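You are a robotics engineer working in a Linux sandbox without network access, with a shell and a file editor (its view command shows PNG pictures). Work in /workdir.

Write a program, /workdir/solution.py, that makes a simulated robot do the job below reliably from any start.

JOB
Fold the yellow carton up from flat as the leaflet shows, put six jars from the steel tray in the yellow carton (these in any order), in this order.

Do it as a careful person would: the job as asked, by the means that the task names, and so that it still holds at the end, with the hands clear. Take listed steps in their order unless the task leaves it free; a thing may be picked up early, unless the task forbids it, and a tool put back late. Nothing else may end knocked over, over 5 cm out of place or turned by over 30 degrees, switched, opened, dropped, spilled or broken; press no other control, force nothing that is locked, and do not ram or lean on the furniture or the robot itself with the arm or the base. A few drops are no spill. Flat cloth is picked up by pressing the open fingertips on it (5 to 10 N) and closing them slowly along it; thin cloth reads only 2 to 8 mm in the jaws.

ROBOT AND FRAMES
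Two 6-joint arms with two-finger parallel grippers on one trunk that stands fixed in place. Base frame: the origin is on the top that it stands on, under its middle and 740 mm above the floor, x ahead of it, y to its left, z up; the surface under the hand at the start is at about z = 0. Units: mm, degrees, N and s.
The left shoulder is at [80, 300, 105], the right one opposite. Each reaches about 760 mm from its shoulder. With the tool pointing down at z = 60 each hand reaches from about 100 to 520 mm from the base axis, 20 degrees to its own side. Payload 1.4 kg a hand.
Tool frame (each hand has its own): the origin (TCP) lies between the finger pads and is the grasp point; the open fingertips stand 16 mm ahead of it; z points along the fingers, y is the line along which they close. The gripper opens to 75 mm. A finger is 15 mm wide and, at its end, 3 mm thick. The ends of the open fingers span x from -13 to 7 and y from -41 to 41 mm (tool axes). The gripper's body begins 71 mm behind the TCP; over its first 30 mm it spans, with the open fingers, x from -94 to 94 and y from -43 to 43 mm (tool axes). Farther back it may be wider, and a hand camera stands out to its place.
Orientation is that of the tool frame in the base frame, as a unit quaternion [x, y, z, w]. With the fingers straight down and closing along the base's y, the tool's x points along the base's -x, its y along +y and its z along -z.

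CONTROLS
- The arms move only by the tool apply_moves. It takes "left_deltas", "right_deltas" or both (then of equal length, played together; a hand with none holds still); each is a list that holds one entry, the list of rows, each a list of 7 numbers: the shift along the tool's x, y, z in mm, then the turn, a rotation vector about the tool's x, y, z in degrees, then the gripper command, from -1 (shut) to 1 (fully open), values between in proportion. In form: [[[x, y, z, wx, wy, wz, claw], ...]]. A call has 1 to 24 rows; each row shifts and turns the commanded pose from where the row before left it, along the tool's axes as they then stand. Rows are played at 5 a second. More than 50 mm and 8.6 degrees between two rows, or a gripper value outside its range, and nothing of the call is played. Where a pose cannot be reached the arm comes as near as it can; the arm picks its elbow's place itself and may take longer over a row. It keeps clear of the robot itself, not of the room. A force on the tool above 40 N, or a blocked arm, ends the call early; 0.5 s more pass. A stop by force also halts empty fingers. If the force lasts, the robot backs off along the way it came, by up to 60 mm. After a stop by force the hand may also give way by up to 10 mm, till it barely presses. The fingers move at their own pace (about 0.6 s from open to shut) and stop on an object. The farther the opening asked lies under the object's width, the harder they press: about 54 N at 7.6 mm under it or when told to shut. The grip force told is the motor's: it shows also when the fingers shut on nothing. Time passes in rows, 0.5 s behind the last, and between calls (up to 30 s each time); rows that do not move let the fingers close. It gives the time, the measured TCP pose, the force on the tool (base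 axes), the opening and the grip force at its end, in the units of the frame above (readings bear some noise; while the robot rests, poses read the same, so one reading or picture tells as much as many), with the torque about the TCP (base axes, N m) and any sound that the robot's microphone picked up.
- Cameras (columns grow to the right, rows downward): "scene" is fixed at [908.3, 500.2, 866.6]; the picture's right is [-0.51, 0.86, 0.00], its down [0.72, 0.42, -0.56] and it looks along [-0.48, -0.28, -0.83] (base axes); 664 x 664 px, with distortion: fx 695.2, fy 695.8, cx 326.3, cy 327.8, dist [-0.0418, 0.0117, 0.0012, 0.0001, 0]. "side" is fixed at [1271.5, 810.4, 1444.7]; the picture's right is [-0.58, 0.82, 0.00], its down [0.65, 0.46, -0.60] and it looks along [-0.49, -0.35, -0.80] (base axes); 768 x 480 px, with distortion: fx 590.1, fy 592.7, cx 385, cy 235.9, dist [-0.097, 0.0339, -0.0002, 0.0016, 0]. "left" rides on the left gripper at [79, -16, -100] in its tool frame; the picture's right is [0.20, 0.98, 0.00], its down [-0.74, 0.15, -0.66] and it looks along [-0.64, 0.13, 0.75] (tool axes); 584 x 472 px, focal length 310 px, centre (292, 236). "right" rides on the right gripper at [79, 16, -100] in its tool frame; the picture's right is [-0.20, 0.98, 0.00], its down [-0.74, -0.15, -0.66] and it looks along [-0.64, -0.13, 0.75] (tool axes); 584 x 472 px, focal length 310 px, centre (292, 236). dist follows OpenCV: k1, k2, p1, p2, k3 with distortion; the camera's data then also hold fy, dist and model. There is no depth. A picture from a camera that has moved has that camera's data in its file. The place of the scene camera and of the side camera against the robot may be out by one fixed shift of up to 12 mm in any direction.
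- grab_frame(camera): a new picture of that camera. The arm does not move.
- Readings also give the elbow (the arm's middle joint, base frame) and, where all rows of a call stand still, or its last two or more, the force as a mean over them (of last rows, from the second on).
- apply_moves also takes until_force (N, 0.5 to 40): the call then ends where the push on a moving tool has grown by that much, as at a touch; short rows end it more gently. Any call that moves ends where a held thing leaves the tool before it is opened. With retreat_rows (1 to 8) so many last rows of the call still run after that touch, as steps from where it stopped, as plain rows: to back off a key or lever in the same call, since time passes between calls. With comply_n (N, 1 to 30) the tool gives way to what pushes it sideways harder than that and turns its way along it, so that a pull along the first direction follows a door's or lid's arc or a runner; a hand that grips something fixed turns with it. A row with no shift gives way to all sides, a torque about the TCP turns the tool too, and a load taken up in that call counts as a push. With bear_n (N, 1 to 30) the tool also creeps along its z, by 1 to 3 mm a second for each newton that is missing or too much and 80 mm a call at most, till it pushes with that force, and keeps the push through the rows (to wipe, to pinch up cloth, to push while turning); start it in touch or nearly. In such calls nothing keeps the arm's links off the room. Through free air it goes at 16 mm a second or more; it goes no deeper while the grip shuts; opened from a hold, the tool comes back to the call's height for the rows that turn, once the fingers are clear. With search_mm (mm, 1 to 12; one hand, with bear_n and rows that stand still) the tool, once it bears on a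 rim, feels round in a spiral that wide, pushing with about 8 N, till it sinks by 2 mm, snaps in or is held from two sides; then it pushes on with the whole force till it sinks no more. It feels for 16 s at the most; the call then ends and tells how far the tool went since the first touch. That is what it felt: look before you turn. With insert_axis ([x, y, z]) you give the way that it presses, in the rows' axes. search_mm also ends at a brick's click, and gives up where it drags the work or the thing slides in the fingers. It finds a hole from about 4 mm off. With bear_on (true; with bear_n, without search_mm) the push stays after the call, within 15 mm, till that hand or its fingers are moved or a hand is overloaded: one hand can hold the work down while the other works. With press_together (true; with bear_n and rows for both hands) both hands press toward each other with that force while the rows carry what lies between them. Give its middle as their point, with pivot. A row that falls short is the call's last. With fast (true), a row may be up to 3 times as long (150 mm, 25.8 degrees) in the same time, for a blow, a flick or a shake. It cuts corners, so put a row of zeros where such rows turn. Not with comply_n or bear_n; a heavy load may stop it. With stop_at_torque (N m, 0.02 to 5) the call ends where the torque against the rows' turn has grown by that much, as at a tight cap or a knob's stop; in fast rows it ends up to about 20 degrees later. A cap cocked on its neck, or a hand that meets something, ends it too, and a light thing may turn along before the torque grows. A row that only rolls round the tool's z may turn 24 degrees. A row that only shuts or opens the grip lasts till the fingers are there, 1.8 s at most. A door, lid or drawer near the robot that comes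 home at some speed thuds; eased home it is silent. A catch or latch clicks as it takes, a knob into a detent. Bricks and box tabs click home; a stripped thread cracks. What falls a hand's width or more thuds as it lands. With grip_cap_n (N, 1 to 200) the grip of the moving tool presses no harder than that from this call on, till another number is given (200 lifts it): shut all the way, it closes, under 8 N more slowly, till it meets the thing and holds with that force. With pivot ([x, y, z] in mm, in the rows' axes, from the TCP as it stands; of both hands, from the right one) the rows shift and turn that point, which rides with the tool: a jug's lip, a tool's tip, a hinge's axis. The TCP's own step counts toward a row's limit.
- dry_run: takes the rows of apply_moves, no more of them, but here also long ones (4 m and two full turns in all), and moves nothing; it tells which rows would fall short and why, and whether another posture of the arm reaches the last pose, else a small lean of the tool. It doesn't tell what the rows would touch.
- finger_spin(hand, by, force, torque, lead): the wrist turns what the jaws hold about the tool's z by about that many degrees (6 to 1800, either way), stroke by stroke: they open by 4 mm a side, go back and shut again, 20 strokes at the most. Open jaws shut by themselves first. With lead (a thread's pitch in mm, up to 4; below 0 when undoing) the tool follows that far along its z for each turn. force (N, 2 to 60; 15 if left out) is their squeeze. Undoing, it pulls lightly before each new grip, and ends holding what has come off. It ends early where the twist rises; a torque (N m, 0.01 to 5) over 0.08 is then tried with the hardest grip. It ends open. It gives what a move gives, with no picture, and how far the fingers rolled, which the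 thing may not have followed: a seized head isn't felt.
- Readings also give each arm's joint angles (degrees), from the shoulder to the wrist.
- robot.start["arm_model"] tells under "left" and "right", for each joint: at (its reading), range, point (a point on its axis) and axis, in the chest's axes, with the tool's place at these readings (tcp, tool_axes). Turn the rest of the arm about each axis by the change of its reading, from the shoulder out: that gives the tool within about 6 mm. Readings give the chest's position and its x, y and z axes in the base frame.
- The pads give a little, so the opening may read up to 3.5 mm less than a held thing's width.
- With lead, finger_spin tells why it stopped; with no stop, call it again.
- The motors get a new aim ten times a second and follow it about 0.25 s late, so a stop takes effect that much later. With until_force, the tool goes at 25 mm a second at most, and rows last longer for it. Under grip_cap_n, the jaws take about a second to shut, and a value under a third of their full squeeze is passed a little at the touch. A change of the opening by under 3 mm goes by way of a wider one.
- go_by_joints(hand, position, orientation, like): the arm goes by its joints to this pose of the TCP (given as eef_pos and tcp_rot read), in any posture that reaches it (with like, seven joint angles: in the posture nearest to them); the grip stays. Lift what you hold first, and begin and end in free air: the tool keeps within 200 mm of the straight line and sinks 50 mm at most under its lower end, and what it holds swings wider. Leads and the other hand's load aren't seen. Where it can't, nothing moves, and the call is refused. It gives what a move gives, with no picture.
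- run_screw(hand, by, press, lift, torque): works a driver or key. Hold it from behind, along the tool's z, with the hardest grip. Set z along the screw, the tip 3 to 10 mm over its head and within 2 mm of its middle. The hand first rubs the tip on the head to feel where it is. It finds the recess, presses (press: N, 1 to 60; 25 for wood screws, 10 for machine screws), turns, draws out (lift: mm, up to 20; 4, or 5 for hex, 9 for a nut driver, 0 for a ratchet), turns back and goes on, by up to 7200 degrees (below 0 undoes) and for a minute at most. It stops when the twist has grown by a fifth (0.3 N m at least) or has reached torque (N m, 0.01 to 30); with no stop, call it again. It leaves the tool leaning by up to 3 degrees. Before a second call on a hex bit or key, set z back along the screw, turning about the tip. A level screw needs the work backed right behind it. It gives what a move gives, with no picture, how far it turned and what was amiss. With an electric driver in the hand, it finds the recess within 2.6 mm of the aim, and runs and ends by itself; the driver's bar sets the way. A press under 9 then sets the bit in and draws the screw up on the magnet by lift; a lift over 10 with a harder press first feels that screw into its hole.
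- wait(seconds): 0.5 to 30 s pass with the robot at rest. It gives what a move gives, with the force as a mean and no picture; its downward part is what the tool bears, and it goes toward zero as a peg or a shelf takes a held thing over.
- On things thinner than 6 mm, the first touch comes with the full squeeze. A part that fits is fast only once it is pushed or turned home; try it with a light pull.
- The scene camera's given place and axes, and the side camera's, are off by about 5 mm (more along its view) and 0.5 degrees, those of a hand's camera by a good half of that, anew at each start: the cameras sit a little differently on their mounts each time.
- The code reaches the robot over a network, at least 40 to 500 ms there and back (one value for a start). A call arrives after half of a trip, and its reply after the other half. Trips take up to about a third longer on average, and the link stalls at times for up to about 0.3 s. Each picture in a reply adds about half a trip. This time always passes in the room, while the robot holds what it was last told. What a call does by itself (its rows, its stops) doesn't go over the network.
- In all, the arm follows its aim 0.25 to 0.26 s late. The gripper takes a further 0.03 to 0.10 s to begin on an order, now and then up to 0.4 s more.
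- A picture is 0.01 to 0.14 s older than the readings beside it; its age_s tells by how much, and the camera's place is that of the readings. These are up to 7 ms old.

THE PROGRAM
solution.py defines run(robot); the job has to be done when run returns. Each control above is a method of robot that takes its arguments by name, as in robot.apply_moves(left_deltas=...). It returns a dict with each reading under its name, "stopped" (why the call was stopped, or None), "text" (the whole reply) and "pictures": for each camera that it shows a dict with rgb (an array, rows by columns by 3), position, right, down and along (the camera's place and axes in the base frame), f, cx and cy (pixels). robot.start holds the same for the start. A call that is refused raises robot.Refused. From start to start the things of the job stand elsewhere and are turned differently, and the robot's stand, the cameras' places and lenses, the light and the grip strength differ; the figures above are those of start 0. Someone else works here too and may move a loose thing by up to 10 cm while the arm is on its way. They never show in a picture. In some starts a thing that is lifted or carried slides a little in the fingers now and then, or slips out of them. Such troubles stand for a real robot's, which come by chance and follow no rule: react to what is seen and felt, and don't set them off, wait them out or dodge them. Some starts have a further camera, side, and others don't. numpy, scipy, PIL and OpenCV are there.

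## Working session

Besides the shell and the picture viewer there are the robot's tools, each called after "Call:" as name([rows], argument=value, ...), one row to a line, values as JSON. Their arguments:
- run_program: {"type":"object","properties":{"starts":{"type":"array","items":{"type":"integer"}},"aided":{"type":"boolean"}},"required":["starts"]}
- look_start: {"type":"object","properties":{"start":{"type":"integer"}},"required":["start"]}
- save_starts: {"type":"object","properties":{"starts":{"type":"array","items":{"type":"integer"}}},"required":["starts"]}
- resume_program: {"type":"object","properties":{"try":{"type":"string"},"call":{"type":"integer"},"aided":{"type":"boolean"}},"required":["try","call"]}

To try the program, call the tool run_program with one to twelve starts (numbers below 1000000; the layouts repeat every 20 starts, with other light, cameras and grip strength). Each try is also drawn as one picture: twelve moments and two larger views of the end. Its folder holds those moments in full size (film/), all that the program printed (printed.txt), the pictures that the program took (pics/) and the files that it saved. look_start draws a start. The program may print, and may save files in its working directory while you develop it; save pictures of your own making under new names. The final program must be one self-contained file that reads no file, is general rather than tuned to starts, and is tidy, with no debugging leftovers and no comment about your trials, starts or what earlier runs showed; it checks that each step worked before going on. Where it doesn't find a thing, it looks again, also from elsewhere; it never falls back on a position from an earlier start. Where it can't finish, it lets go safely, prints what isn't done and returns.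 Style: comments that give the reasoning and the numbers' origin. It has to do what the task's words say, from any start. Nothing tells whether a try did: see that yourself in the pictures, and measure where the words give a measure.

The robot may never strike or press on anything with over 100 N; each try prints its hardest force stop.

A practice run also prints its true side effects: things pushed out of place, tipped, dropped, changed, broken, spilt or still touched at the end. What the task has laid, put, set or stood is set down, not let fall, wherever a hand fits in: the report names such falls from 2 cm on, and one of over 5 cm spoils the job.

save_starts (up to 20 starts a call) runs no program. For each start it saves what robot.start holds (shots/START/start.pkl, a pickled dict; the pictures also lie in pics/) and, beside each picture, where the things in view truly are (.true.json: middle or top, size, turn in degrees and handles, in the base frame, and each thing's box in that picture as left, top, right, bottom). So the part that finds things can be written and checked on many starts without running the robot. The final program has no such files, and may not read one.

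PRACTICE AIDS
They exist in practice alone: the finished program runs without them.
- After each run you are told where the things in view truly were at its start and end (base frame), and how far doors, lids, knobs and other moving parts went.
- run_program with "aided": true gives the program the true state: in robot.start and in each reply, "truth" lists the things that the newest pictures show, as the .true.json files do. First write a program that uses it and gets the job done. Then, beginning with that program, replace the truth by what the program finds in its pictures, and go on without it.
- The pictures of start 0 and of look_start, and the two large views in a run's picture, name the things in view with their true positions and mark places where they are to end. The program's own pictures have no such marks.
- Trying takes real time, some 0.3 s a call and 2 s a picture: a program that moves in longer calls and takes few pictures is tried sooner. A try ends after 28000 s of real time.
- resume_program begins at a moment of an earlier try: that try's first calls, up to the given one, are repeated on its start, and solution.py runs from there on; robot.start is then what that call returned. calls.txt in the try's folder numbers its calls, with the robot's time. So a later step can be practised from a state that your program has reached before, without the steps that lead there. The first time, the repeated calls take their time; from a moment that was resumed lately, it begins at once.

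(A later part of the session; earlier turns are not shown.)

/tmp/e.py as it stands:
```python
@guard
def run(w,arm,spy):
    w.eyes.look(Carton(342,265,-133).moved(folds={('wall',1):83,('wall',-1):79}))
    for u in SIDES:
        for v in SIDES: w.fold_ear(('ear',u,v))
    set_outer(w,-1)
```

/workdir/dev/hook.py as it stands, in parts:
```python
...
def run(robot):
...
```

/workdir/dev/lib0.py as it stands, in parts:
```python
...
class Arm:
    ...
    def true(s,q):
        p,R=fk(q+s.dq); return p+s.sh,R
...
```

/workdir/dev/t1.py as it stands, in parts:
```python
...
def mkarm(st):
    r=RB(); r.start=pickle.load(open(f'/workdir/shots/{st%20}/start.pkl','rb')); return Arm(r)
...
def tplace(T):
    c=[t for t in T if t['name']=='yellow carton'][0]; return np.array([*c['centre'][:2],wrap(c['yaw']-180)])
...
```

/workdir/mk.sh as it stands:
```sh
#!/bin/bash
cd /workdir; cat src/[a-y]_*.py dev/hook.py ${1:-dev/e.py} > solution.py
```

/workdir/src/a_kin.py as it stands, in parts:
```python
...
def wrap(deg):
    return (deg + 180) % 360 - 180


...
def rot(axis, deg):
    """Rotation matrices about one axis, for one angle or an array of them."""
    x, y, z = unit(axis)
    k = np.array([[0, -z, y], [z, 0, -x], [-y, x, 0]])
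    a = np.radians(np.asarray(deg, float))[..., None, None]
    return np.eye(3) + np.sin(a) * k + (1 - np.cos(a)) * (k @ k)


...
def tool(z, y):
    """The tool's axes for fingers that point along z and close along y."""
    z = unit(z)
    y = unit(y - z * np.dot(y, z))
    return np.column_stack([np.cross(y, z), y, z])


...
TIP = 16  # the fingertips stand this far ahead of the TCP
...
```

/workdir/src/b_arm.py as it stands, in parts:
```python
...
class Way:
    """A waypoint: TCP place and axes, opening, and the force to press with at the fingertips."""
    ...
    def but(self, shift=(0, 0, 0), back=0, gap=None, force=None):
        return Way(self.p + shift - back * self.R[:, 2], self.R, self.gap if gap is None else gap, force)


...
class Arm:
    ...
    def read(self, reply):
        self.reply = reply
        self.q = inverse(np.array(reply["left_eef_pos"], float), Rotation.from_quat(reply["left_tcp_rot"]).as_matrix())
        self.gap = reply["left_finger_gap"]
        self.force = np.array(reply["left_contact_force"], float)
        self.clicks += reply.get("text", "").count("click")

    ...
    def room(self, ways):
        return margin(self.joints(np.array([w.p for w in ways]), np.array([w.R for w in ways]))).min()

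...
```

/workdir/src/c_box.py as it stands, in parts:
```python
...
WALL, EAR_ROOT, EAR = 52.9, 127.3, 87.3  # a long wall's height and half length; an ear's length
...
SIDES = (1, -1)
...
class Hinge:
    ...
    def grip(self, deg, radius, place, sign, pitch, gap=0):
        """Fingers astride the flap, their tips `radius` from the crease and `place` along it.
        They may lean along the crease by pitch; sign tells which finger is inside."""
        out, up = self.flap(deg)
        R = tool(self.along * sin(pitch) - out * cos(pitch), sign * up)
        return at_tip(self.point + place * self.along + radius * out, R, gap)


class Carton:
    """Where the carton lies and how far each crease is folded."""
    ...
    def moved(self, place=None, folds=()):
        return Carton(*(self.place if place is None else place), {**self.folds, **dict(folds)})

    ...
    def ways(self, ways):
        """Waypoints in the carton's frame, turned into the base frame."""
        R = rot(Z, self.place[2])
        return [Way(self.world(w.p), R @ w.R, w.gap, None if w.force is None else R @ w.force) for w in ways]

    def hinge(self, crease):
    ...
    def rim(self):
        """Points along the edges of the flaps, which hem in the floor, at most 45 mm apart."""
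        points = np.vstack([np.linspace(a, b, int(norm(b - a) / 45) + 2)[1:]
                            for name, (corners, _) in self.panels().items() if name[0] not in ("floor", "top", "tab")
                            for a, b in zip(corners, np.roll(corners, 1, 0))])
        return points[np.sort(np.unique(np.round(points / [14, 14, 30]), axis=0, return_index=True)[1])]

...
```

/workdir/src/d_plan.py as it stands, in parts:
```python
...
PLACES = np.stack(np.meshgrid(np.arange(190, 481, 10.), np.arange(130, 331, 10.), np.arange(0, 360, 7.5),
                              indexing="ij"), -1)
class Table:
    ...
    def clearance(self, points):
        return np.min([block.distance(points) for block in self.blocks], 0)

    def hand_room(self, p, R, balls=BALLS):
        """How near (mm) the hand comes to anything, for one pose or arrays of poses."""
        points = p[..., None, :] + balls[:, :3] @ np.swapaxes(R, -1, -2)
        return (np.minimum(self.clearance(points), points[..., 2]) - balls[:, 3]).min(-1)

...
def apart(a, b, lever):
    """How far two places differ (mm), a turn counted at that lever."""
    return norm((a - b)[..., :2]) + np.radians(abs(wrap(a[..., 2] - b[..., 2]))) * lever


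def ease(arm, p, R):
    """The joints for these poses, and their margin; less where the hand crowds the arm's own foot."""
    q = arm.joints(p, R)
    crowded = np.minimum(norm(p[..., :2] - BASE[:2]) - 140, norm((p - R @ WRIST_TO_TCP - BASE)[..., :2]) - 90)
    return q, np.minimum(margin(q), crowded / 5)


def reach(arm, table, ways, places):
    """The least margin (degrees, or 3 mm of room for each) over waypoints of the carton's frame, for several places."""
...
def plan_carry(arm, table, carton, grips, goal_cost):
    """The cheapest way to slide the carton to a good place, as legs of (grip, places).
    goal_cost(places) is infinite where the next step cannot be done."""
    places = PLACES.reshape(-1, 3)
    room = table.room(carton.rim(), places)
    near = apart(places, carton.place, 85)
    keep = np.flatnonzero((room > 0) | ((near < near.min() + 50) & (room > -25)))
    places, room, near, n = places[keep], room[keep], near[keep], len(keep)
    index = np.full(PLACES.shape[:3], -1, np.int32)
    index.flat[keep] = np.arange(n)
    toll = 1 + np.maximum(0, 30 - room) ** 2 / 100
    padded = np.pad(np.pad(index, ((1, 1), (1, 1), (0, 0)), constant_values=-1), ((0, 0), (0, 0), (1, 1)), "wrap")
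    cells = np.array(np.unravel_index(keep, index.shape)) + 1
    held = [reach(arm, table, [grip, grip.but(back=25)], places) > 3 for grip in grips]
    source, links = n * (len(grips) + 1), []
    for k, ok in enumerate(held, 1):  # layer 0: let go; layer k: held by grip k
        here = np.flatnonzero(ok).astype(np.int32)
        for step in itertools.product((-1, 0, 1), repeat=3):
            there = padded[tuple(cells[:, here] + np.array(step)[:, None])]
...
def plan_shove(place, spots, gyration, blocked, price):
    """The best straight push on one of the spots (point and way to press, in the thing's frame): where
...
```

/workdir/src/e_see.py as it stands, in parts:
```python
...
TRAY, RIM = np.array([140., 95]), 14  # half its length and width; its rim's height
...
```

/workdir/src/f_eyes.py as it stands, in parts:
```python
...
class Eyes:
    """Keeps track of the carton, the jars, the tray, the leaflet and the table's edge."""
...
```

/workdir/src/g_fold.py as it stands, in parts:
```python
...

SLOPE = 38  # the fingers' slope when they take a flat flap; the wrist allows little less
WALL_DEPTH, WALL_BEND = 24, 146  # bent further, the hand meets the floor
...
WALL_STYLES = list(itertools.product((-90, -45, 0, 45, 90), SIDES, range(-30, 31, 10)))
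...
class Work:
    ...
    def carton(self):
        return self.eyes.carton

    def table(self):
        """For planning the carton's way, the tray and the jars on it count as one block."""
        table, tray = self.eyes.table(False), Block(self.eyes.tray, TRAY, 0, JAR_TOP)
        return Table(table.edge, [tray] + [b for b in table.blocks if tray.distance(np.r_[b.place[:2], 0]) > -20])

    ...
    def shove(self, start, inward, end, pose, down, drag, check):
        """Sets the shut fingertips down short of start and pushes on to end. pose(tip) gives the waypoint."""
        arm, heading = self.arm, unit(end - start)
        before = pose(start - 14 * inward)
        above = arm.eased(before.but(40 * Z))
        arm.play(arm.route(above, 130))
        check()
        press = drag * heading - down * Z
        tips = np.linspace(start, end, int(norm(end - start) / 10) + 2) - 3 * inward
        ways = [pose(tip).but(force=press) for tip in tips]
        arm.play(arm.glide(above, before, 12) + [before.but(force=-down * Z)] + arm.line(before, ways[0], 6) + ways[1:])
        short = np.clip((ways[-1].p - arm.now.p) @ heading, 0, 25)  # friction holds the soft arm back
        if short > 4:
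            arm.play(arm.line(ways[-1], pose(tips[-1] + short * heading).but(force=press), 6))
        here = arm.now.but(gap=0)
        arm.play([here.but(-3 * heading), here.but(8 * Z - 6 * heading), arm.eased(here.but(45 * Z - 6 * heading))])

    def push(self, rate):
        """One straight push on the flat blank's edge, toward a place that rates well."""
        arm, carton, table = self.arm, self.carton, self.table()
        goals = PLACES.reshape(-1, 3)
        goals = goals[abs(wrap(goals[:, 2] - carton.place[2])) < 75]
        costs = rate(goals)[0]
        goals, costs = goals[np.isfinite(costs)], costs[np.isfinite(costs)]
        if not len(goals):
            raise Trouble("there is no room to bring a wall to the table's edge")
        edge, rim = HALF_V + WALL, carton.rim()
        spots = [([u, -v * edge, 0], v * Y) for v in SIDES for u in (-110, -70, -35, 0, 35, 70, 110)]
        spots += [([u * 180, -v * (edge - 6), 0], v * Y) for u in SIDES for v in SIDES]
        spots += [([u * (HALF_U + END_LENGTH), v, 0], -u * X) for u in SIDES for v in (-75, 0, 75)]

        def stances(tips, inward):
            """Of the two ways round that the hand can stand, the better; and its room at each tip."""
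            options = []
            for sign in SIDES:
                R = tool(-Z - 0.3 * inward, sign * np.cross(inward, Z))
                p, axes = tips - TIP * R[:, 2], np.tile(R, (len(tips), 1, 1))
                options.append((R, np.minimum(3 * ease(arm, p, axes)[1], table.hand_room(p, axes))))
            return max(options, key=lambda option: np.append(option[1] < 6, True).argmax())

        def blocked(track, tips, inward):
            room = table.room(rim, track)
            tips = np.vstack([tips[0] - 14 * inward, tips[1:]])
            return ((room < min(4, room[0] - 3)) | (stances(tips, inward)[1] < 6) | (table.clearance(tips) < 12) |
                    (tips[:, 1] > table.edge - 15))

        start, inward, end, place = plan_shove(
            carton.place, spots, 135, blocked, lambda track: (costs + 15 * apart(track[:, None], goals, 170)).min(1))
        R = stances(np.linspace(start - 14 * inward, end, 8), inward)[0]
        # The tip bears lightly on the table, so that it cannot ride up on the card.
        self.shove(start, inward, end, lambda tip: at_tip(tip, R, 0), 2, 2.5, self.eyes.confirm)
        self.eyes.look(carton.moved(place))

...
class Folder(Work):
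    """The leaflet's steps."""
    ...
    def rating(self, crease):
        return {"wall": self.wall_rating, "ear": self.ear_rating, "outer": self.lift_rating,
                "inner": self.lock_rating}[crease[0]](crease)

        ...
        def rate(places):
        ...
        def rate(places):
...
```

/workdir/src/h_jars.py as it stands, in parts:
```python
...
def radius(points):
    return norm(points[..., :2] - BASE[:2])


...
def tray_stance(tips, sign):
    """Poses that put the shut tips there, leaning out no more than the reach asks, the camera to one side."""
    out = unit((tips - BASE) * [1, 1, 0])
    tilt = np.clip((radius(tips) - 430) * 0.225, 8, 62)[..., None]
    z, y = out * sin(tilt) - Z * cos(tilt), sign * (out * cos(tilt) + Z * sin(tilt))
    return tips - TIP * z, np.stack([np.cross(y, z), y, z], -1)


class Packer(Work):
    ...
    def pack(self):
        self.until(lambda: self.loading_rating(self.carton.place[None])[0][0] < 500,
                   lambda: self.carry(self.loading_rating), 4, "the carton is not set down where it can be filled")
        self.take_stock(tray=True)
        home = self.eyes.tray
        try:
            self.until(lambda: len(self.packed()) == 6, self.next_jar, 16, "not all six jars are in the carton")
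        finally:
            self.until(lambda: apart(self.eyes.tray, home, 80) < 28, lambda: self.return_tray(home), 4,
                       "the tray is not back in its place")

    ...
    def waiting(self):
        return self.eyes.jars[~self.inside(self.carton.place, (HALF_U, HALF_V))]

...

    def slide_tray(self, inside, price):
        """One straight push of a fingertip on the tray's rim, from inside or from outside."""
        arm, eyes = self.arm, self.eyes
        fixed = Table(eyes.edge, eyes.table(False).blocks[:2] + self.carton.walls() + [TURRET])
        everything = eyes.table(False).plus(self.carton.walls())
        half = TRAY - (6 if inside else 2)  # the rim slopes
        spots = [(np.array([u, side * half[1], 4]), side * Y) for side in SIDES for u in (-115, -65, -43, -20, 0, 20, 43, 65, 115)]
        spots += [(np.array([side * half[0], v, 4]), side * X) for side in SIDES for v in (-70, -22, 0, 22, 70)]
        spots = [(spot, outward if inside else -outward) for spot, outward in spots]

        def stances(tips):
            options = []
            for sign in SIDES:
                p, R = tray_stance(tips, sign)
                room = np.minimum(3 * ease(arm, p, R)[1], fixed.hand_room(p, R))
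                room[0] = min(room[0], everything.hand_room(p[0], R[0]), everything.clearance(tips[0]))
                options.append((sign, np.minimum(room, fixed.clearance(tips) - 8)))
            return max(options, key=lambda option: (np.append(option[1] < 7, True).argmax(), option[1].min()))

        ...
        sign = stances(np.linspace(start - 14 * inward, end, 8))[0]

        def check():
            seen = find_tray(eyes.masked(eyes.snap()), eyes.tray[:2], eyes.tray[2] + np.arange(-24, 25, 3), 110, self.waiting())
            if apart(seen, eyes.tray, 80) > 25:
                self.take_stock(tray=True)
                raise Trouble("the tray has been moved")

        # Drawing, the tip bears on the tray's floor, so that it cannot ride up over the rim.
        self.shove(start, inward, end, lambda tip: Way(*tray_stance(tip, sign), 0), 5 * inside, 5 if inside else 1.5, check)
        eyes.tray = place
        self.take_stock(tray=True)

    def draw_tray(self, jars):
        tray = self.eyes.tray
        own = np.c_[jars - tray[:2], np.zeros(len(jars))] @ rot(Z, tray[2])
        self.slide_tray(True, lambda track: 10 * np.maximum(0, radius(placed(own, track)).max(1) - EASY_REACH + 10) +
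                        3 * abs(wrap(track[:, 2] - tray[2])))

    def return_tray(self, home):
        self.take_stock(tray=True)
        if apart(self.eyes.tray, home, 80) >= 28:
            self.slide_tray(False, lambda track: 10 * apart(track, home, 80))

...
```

```bash
cd /workdir; cat > dev/t8.py <<'E'
exec(open('dev/t1.py').read().split("if __name__")[0])
def mk(st):
    arm=mkarm(st); e=Eyes(arm); T=sum([json.load(open(f'/workdir/shots/{st}/pics/000_{c}.true.json'))['things'] for c in ('scene','side')],[])
    e.carton=Carton(*tplace(T)); e.edge=376; l=[t for t in T if t['name']=='leaflet'][0]; e.leaflet=np.r_[l['centre'][:2],wrap(l['yaw']-180)]
    e.jars=np.unique([t['centre'][:2] for t in T if t['name']=='jar'],axis=0); c,size,a=cv2.minAreaRect(e.jars.astype('f4')); e.tray=np.r_[c,(a+90*(size[0]<size[1]))%180]
    return arm,e,Folder(arm,e)
if __name__=='__main__':
  for st in (4,18,5):
    arm,e,f=mk(st); P=PLACES.reshape(-1,3); c,s=f.rating(('wall',1))(P); room=f.table().room(e.carton.rim(),P)
    for yaw in np.arange(-60,61,7.5):
        m=np.flatnonzero((abs(wrap(P[:,2]-yaw))<1)&np.isfinite(c))
        if len(m): k=m[c[m].argmin()]; print(st,P[k],round(c[k]),len(m),WALL_STYLES[s[k]],round(room[k]))
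    e.carton=e.carton.moved(folds={('wall',1):81}); room=f.table().room(e.carton.rim(),P).reshape(PLACES.shape[:3])
    grips=[e.carton.hinge(('wall',1)).grip(81,WALL-26,0,s,0) for s in SIDES]
    print('best room per yaw',room.max((0,1)).astype(int))
    for g in grips: print(' held',np.where(reach(arm,f.table(),[g,g.but(back=25)],P).reshape(room.shape)>3,room,-99).max((0,1)).astype(int))
E
python3 dev/t8.py
```

```text
4 [240.  280.  337.5] 601 60 (0, -1, 30) 8
4 [280. 280. 345.] 265 86 (0, -1, 30) 8
4 [300.  280.  352.5] 243 78 (0, -1, 20) 8
4 [290. 300.   0.] 301 41 (0, -1, 20) 8
4 [300.  320.    7.5] 493 11 (-45, -1, 20) 5
4 [360.  330.   37.5] 500 2 (-45, -1, 20) 0
4 [350. 320.  45.] 230 29 (0, -1, 30) 8
4 [320.  300.   52.5] 186 60 (45, -1, 30) 14
4 [310. 320.  60.] 291 46 (45, -1, 30) 12
best room per yaw [ 8  8  8 11 11 16 26 40 36 36 37 44 46 39 36 36 39 31 18  8  8  8  8  8  8 11  8  8  8 13 26 44 39 37 40 46 46 41 37 36 36 19  8  8  8  8  8  8]
 held [-99 -99 -99 -99 -53 -59 -45 -18   7  35  37  44  46  39  36  36  39  31  18   8   8   8   8   8   8  11   8   8   8  13  26  44  38  36  37  44  46  39  36  36  36  19   8   8   8   8   8 -99]
 held [  8   8   8  11  11  16  26  40  36  36  37  44  46  39  36  26 -99 -99 -99 -99 -99 -99 -99   8   8   8   8   8   8   8  22  44  39  36  38  45  46  38  36  36  36  19   8   8   8   8   8   8]
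18 [240.  280.  337.5] 601 56 (0, -1, 30) 8
18 [290. 280. 345.] 264 90 (0, -1, 30) 8
18 [290.  280.  352.5] 245 76 (0, -1, 20) 8
18 [280. 300.   0.] 301 32 (0, -1, 20) 8
18 [300.  320.    7.5] 493 13 (-45, -1, 20) 8
18 [340. 330.  15.] 357 3 (-90, -1, 10) 6
18 [350.  320.   22.5] 195 11 (-90, -1, 0) 8
18 [380. 320.  30.] 128 17 (-45, -1, 20) 15
18 [370.  310.   37.5] 122 47 (0, -1, 20) 14
18 [360. 320.  45.] 139 80 (0, -1, 30) 16
18 [320.  300.   52.5] 186 71 (45, -1, 30) 14
18 [310. 320.  60.] 291 49 (45, -1, 30) 12
best room per yaw [ 8  8  8 12 19 26 42 55 50 47 48 54 56 51 47 46 36 26 16  8  8  8  8  8  8  8 16 26 28 35 46 56 51 48 49 54 56 52 47 36 25  9  8  8  8  8  8  8]
 held [-99 -99 -99 -99 -56 -40 -19   5  30  47  48  54  56  47  39  31  26  18  16   8   8   8   8   8   8   8  16  21  19  29  43  56  50  47  48  54  56  52  47  36  25   9   8   8   8   8   8 -99]
 held [  8   8   8  12  19  26  42  55  50  47  48  54  56  47  39  24 -99 -99 -99 -99 -99 -99 -99   8   8   8   8   8   8  26  44  56  51  47  48  54  56  52  47  36  25   9   8   8   8   8   8   8]
5 [240.  280.  337.5] 601 69 (0, -1, 30) 8
5 [300. 280. 345.] 264 109 (0, -1, 30) 8
5 [310.  280.  352.5] 242 99 (0, -1, 20) 8
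5 [310. 290.   0.] 254 48 (0, -1, 20) 8
5 [320.  310.    7.5] 388 17 (-45, -1, 20) 6
5 [320.  250.   37.5] 328 6 (90, -1, 30) 7
5 [330. 280.  45.] 158 28 (45, -1, 30) 15
5 [320.  300.   52.5] 186 59 (45, -1, 30) 14
5 [310. 320.  60.] 291 41 (45, -1, 30) 12
best room per yaw [ 8  8  8  8 15 25 33 36 36 36 36 36 38 36 36 35 36 36 25 16  8  8  8  8  8  8  8  8  8 14 25 36 36 36 36 36 40 36 36 36 30 19  8  8  8  8  8  8]
 held [-99 -99 -99 -99 -60 -67 -52 -27   0  36  36  36  38  36  36  35  36  36  25  16   8   8   8   8   8   8   8   8   8  14  25  36  36  36  36  36  38  36  36  36  30  19   8   8   8   8   8 -99]
 held [  8   8   8   8  15  25  33  36  36  36  36  36  38  36  36  26 -99 -99 -99 -99 -99 -99 -99   8   8   8   8   8   8  14  25  36  36  36  36  36  38  36  36  36  30  19   8   8   8   8   8   8]
```

```bash
cd /workdir; python3 - <<'E'
s=open('src/g_fold.py').read()
s=s.replace("costs = rate(goals)[0]\n","costs = rate(goals)[0] + 4 * abs(wrap(goals[:, 2] - carton.place[2]))  # great turns are hard to foresee\n")
s=s.replace("(costs + 15 * apart(track[:, None], goals, 170))","(costs + 8 * apart(track[:, None], goals, 170))").replace("(table.clearance(tips) < 12)","(table.clearance(tips) < 6)")
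s=s.replace("14 * inward","RUN_UP * inward").replace("SLOPE = 38 ","RUN_UP = 12  # a pushing fingertip is set down this far short of the edge\nSLOPE = 38 ")
open('src/g_fold.py','w').write(s)
s=open('src/h_jars.py').read()
s=s.replace("14 * inward","RUN_UP * inward")
old=s[s.index("        half = TRAY - (6"):s.index("        def stances(tips):")]
new='''        rim = [(np.array([u, side * TRAY[1], 4]), side * Y) for side in SIDES for u in (-115, -65, -43, -20, 0, 20, 43, 65, 115)]
        rim += [(np.array([side * TRAY[0], v, 4]), side * X) for side in SIDES for v in (-70, -22, 0, 22, 70)]
        spots = [(spot - 6 * out, out) for spot, out in rim] + [(spot - 2 * out, -out) for spot, out in rim]  # it slopes

'''
s=s.replace(old,new).replace("def slide_tray(self, inside, price):","def slide_tray(self, price):").replace("self.slide_tray(True, ","self.slide_tray(").replace("self.slide_tray(False, ","self.slide_tray(")
s=s.replace('''        # Drawing, the tip bears on the tray's floor, so that it cannot ride up over the rim.
        self.shove(start, inward, end, lambda tip: Way(*tray_stance(tip, sign), 0), 5 * inside, 5 if inside else 1.5, check)
''','''        # Inside, the tip bears on the tray's floor, so that it cannot ride up over the rim.
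        down = 5 if inward[:2] @ (start[:2] - eyes.tray[:2]) > 0 else 0
        self.shove(start, inward, end, lambda tip: Way(*tray_stance(tip, sign), 0), down, 1.5 + 0.6 * len(self.waiting()), check)
''').replace("lambda: self.return_tray(home), 4,","lambda: self.return_tray(home), 6,")
s=s.replace('''        def blocked(track, tips, inward):
            rims''','''        def blocked(track, tips, inward):
            if radius(tips[0]) > 715:
                return np.ones(len(track), bool)
            rims''')
open('src/h_jars.py','w').write(s)
E
./mk.sh; python3 dev/mock.py 4,19,9,11 &
cat > /tmp/a.py <<'E'
exec(open('dev/t8.py').read().split("\nif __name__")[0])
arm,e,f=mk(4); e.carton=e.carton.moved([298,325,59],{('wall',1):81}); P=PLACES.reshape(-1,3); near=apart(P,e.carton.place,85); k=np.argsort(near)[:8]
print(P[k],f.table().room(e.carton.rim(),P[k]))
for s in SIDES:
    g=e.carton.hinge(('wall',1)).grip(81,WALL-26,0,s,0); print(reach(arm,f.table(),[g,g.but(back=25)],P[k]), e.carton.ways([g])[0].p)
E
python3 /tmp/a.py; wait
```

```text
[[300.  320.   60. ]
 [300.  330.   60. ]
 [290.  330.   60. ]
 [290.  320.   60. ]
 [310.  330.   60. ]
 [310.  320.   60. ]
 [300.  320.   52.5]
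 [300.  330.   52.5]] [16.  6.  6. 16.  6. 16. 16.  6.]
[-23.4 -27.7 -30.  -25.3 -25.8 -21.7 -37.1 -40.9] [213.8 375.6  43.9]
[5.5 6.4 4.6 3.7 8.2 7.3 7.8 8.8] [213.8 375.6  43.9]
4 166s cpu52 wPPPPPPP!wPPPPPPP!wPPPP!wP!wP! FAIL [('fold', 1329), ('each', 1323), ('until', 1211)] Trouble('a long wall is not up (there is no room to push)')
19 418s cpu39 wPwCeeCeelClCkCkTTT 20 20 30 35 40 50RRR ok
9 388s cpu27 wPwCeeCeelClCkCkCT 20 25 30 40 40 45R ok
11 408s cpu29 wPPwCeeCeelClCkCkCT 15 15 25 30 45 45RR ok
```

```bash
cd /workdir; ls src; grep -v '^[0-9]' /tmp/mock/4/log.txt | grep -v '>> push' | uniq | head -24
```

```text
a_kin.py
b_arm.py
c_box.py
d_plan.py
e_see.py
f_eyes.py
g_fold.py
h_jars.py
i_main.py
>> raise_wall w+ @1 cpu2
  shove [416,47,0] [438,253,0]
  see [285,172,9]
  see [256,269,48]
  shove [150,39,0] [193,87,0]
  see [256,269,48]
  see [284,323,52]
  shove [193,87,0] [207,93,0]
  see [284,323,52]
  see [290,332,54]
  shove [295,105,0] [279,107,0]
  see [290,332,54]
  see [286,334,51]
  shove [279,107,0] [263,109,0]
  see [286,334,51]
  see [282,336,48]
  shove [263,110,0] [248,113,0]
  see [282,336,48]
  see [278,338,45]
  shove [248,113,0] [232,117,0]
  see [278,338,45]
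  see [274,341,42]
  TROUBLE bring the carton could not be brought into place
  see [274,341,42]
```

```bash
cd /workdir; python3 - <<'E'
s=open('src/g_fold.py').read()
old=s[s.index('            """Of the two ways round that the hand can stand'):s.index("        start, inward, end, place = plan_shove(")]
new='''            """Of the ways in which the hand can stand, the one that goes farthest; and its room at each tip."""
            options = []
            for lean, roll in itertools.product((0.3, 0.55), (90, -90, 0, 180)):
                R = tool(-Z - lean * inward, rot(Z, roll) @ inward)
                p, axes = tips - TIP * R[:, 2], np.tile(R, (len(tips), 1, 1))
                options.append((R, np.minimum(3 * ease(arm, p, axes)[1], table.hand_room(p, axes))))
                if options[-1][1].min() > 12:
                    break
            return max(options, key=lambda option: (np.append(option[1] < 6, True).argmax(), option[1].min()))

        def blocked(track, tips, inward):
            room = table.room(rim, track)
            tips = np.vstack([tips[0] - RUN_UP * inward, tips[1:]])
            return ((room < min(4, room[0] - 3)) | (stances(tips, inward)[1] < 6) | (table.clearance(tips) < 6) |
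                    (tips[:, 1] > table.edge - 15) | (track[:, 1] > max(table.edge - 50, track[0, 1])))

'''
s=s.replace(old,new)
open('src/g_fold.py','w').write(s)
E
./mk.sh; python3 dev/mock.py 4 &
cat > /tmp/a.py <<'E'
exec(open('dev/t8.py').read().split("\nif __name__")[0])
arm,e,f=mk(4); e.carton=e.carton.moved([298,325,59],{('wall',1):81})
def gc(P):
    c=f.rating(('wall',-1))(P)[0]; print(len(P),np.unique(P[:,2]),np.isfinite(c).sum()); return c
grips=[e.carton.hinge(('wall',1)).grip(81,WALL-26,0,s,0) for s in SIDES]
try: print([(l[1][0],l[1][-1]) for l in plan_carry(arm,f.table(),e.carton,grips,gc)])
except Trouble as t: print(t)
P=PLACES.reshape(-1,3); room=f.table().room(e.carton.rim(),P).reshape(PLACES.shape[:3])
for k in list(range(18,26))+[2,1,0,47,46]:
    m=room[...,k]>0; X_=PLACES[...,k,0][m]; Y_=PLACES[...,k,1][m]; print(k*7.5,m.sum(),X_.min(),X_.max(),Y_.min(),Y_.max())
E
python3 /tmp/a.py; wait;  grep -v '^[0-9]' /tmp/mock/4/log.txt | grep -v '>> push' | uniq | head -14
```

```text
883 [ 15.   22.5  30.   37.5  45.   52.5  60.   67.5  75.   82.5  90.   97.5 105.  112.5 120.  127.5 135.  142.5] 0
there is no room to turn the carton
135.0 30 240.0 320.0 260.0 330.0
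142.5 23 190.0 300.0 220.0 330.0
150.0 74 190.0 310.0 190.0 270.0
157.5 130 190.0 300.0 170.0 290.0
165.0 190 190.0 300.0 140.0 310.0
172.5 235 190.0 310.0 130.0 320.0
180.0 242 190.0 310.0 130.0 330.0
187.5 215 190.0 320.0 130.0 330.0
15.0 46 190.0 300.0 190.0 330.0
7.5 74 190.0 310.0 170.0 330.0
0.0 107 190.0 310.0 160.0 330.0
352.5 134 190.0 310.0 210.0 330.0
345.0 159 190.0 310.0 180.0 330.0
4 383s cpu22 wPwCeeCeelClCkCkCT 20 25 30 35 40 50R ok
>> raise_wall w+ @1 cpu1
  shove [273,24,0] [221,141,0]
  see [285,172,9]
  see [272,281,-7]
  style 40 cost [240.]
  see [272,281,-7]
>> raise_wall w- @10 cpu4
>> carry  @10 cpu4
  see [272,281,-7]
  see [350,290,-135]
  style 21 cost [149.]
  see [350,290,-135]
>> fold_ear e++ @21 cpu6
  style 1 cost [0.]
```

```bash
cd /workdir; python3 - <<'E'
s=open('src/d_plan.py').read()
s=s.replace("keep = np.flatnonzero((room > 0) | ((near < near.min() + 50) & (room > -25)))","keep = np.flatnonzero((room > -12) | ((near < near.min() + 50) & (room > -30)))")
s=s.replace("toll = 1 + np.maximum(0, 30 - room) ** 2 / 100","toll = 1 + np.maximum(0, 30 - room) ** 2 / 100 + 50 * (room < 0)  # it brushes past a thing only as a last resort")
open('src/d_plan.py','w').write(s)
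E
./mk.sh; export NOISE=5; (python3 dev/mock.py 0:10 > /tmp/m1 &  python3 dev/mock.py 10:20 > /tmp/m2; wait); cat /tmp/m1 /tmp/m2
```

```text
0 372s cpu22 wPwCeeCeelClCkCkT 20 20 30 35 40 45R ok
1 389s cpu25 wPwCeeCeelClCkCkCT 15 15 25 25 45 45R ok
2 382s cpu24 wPwCeeCeelClCkCkCT 20 25 30 35 40 45R ok
3 376s cpu27 wPPwCeeCeelClCkCkT 20 25 30 35 40 45R ok
4 394s cpu30 wPPwCeeCeelClCkCkCT 20 25 30 35 40 50R ok
5 380s cpu26 wPPwCeeCeelClCkCkT 25 25 30 45 45 50R ok
6 385s cpu41 wPwCeeCeelClCkCkCT 25 25 30 45 45 50R ok
7 382s cpu41 wPwCeeCeelClCkCkCT 20 25 25 40 40 45R ok
8 381s cpu40 wPwCeeCeelClCkCkCT 25 25 30 45 45 50R ok
9 389s cpu36 wPwCeeCeelClCkCkCT 20 25 30 40 40 45R ok
10 366s cpu22 wPwCeeCeelClCkCkT 25 25 25 45 45 55R ok
11 392s cpu26 wPwCeeCeelClCkCkCT 15 15 30 30 45 50RR ok
12 368s cpu22 wPwCeeCeelClCkCkT 25 25 30 40 40 50R ok
13 366s cpu23 wPwCeeCeelClCkCkT 20 25 30 35 40 50R ok
14 374s cpu26 wPwCeeCeellCkCkCT 20 25 30 35 40 45R ok
15 382s cpu26 wPwCeeCeelClCkCkCT 20 25 30 35 40 45R ok
16 367s cpu30 wPwCeeCeelClCkCkT 25 25 25 45 45 50R ok
17 369s cpu41 wPwCeeCeelClCkCkT 25 25 30 40 40 50R ok
18 374s cpu40 wPPwCeeCeelClCkCkT 25 25 30 45 45 50R ok
19 452s cpu53 wPwCeeCeelClCkCkCCTTT 20 25 30 35 40 45RRR ok
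```

```bash
cd /workdir; /usr/bin/time -v python3 dev/mock.py 6 2>&1 | grep -E 'Maximum res|ok|FAIL' ; python3 - <<'E'
import resource,subprocess
subprocess.run('python3 dev/mock.py 6',shell=True); print(resource.getrusage(resource.RUSAGE_CHILDREN).ru_maxrss/1e3)
E
free -m
```

```text
6 370s cpu39 wPwCeeCeelClCkCkT 25 25 30 45 45 50R ok
191.948
               total        used        free      shared  buff/cache   available
Mem:            3987         331        3529          13         343        3655
Swap:              0           0           0
```

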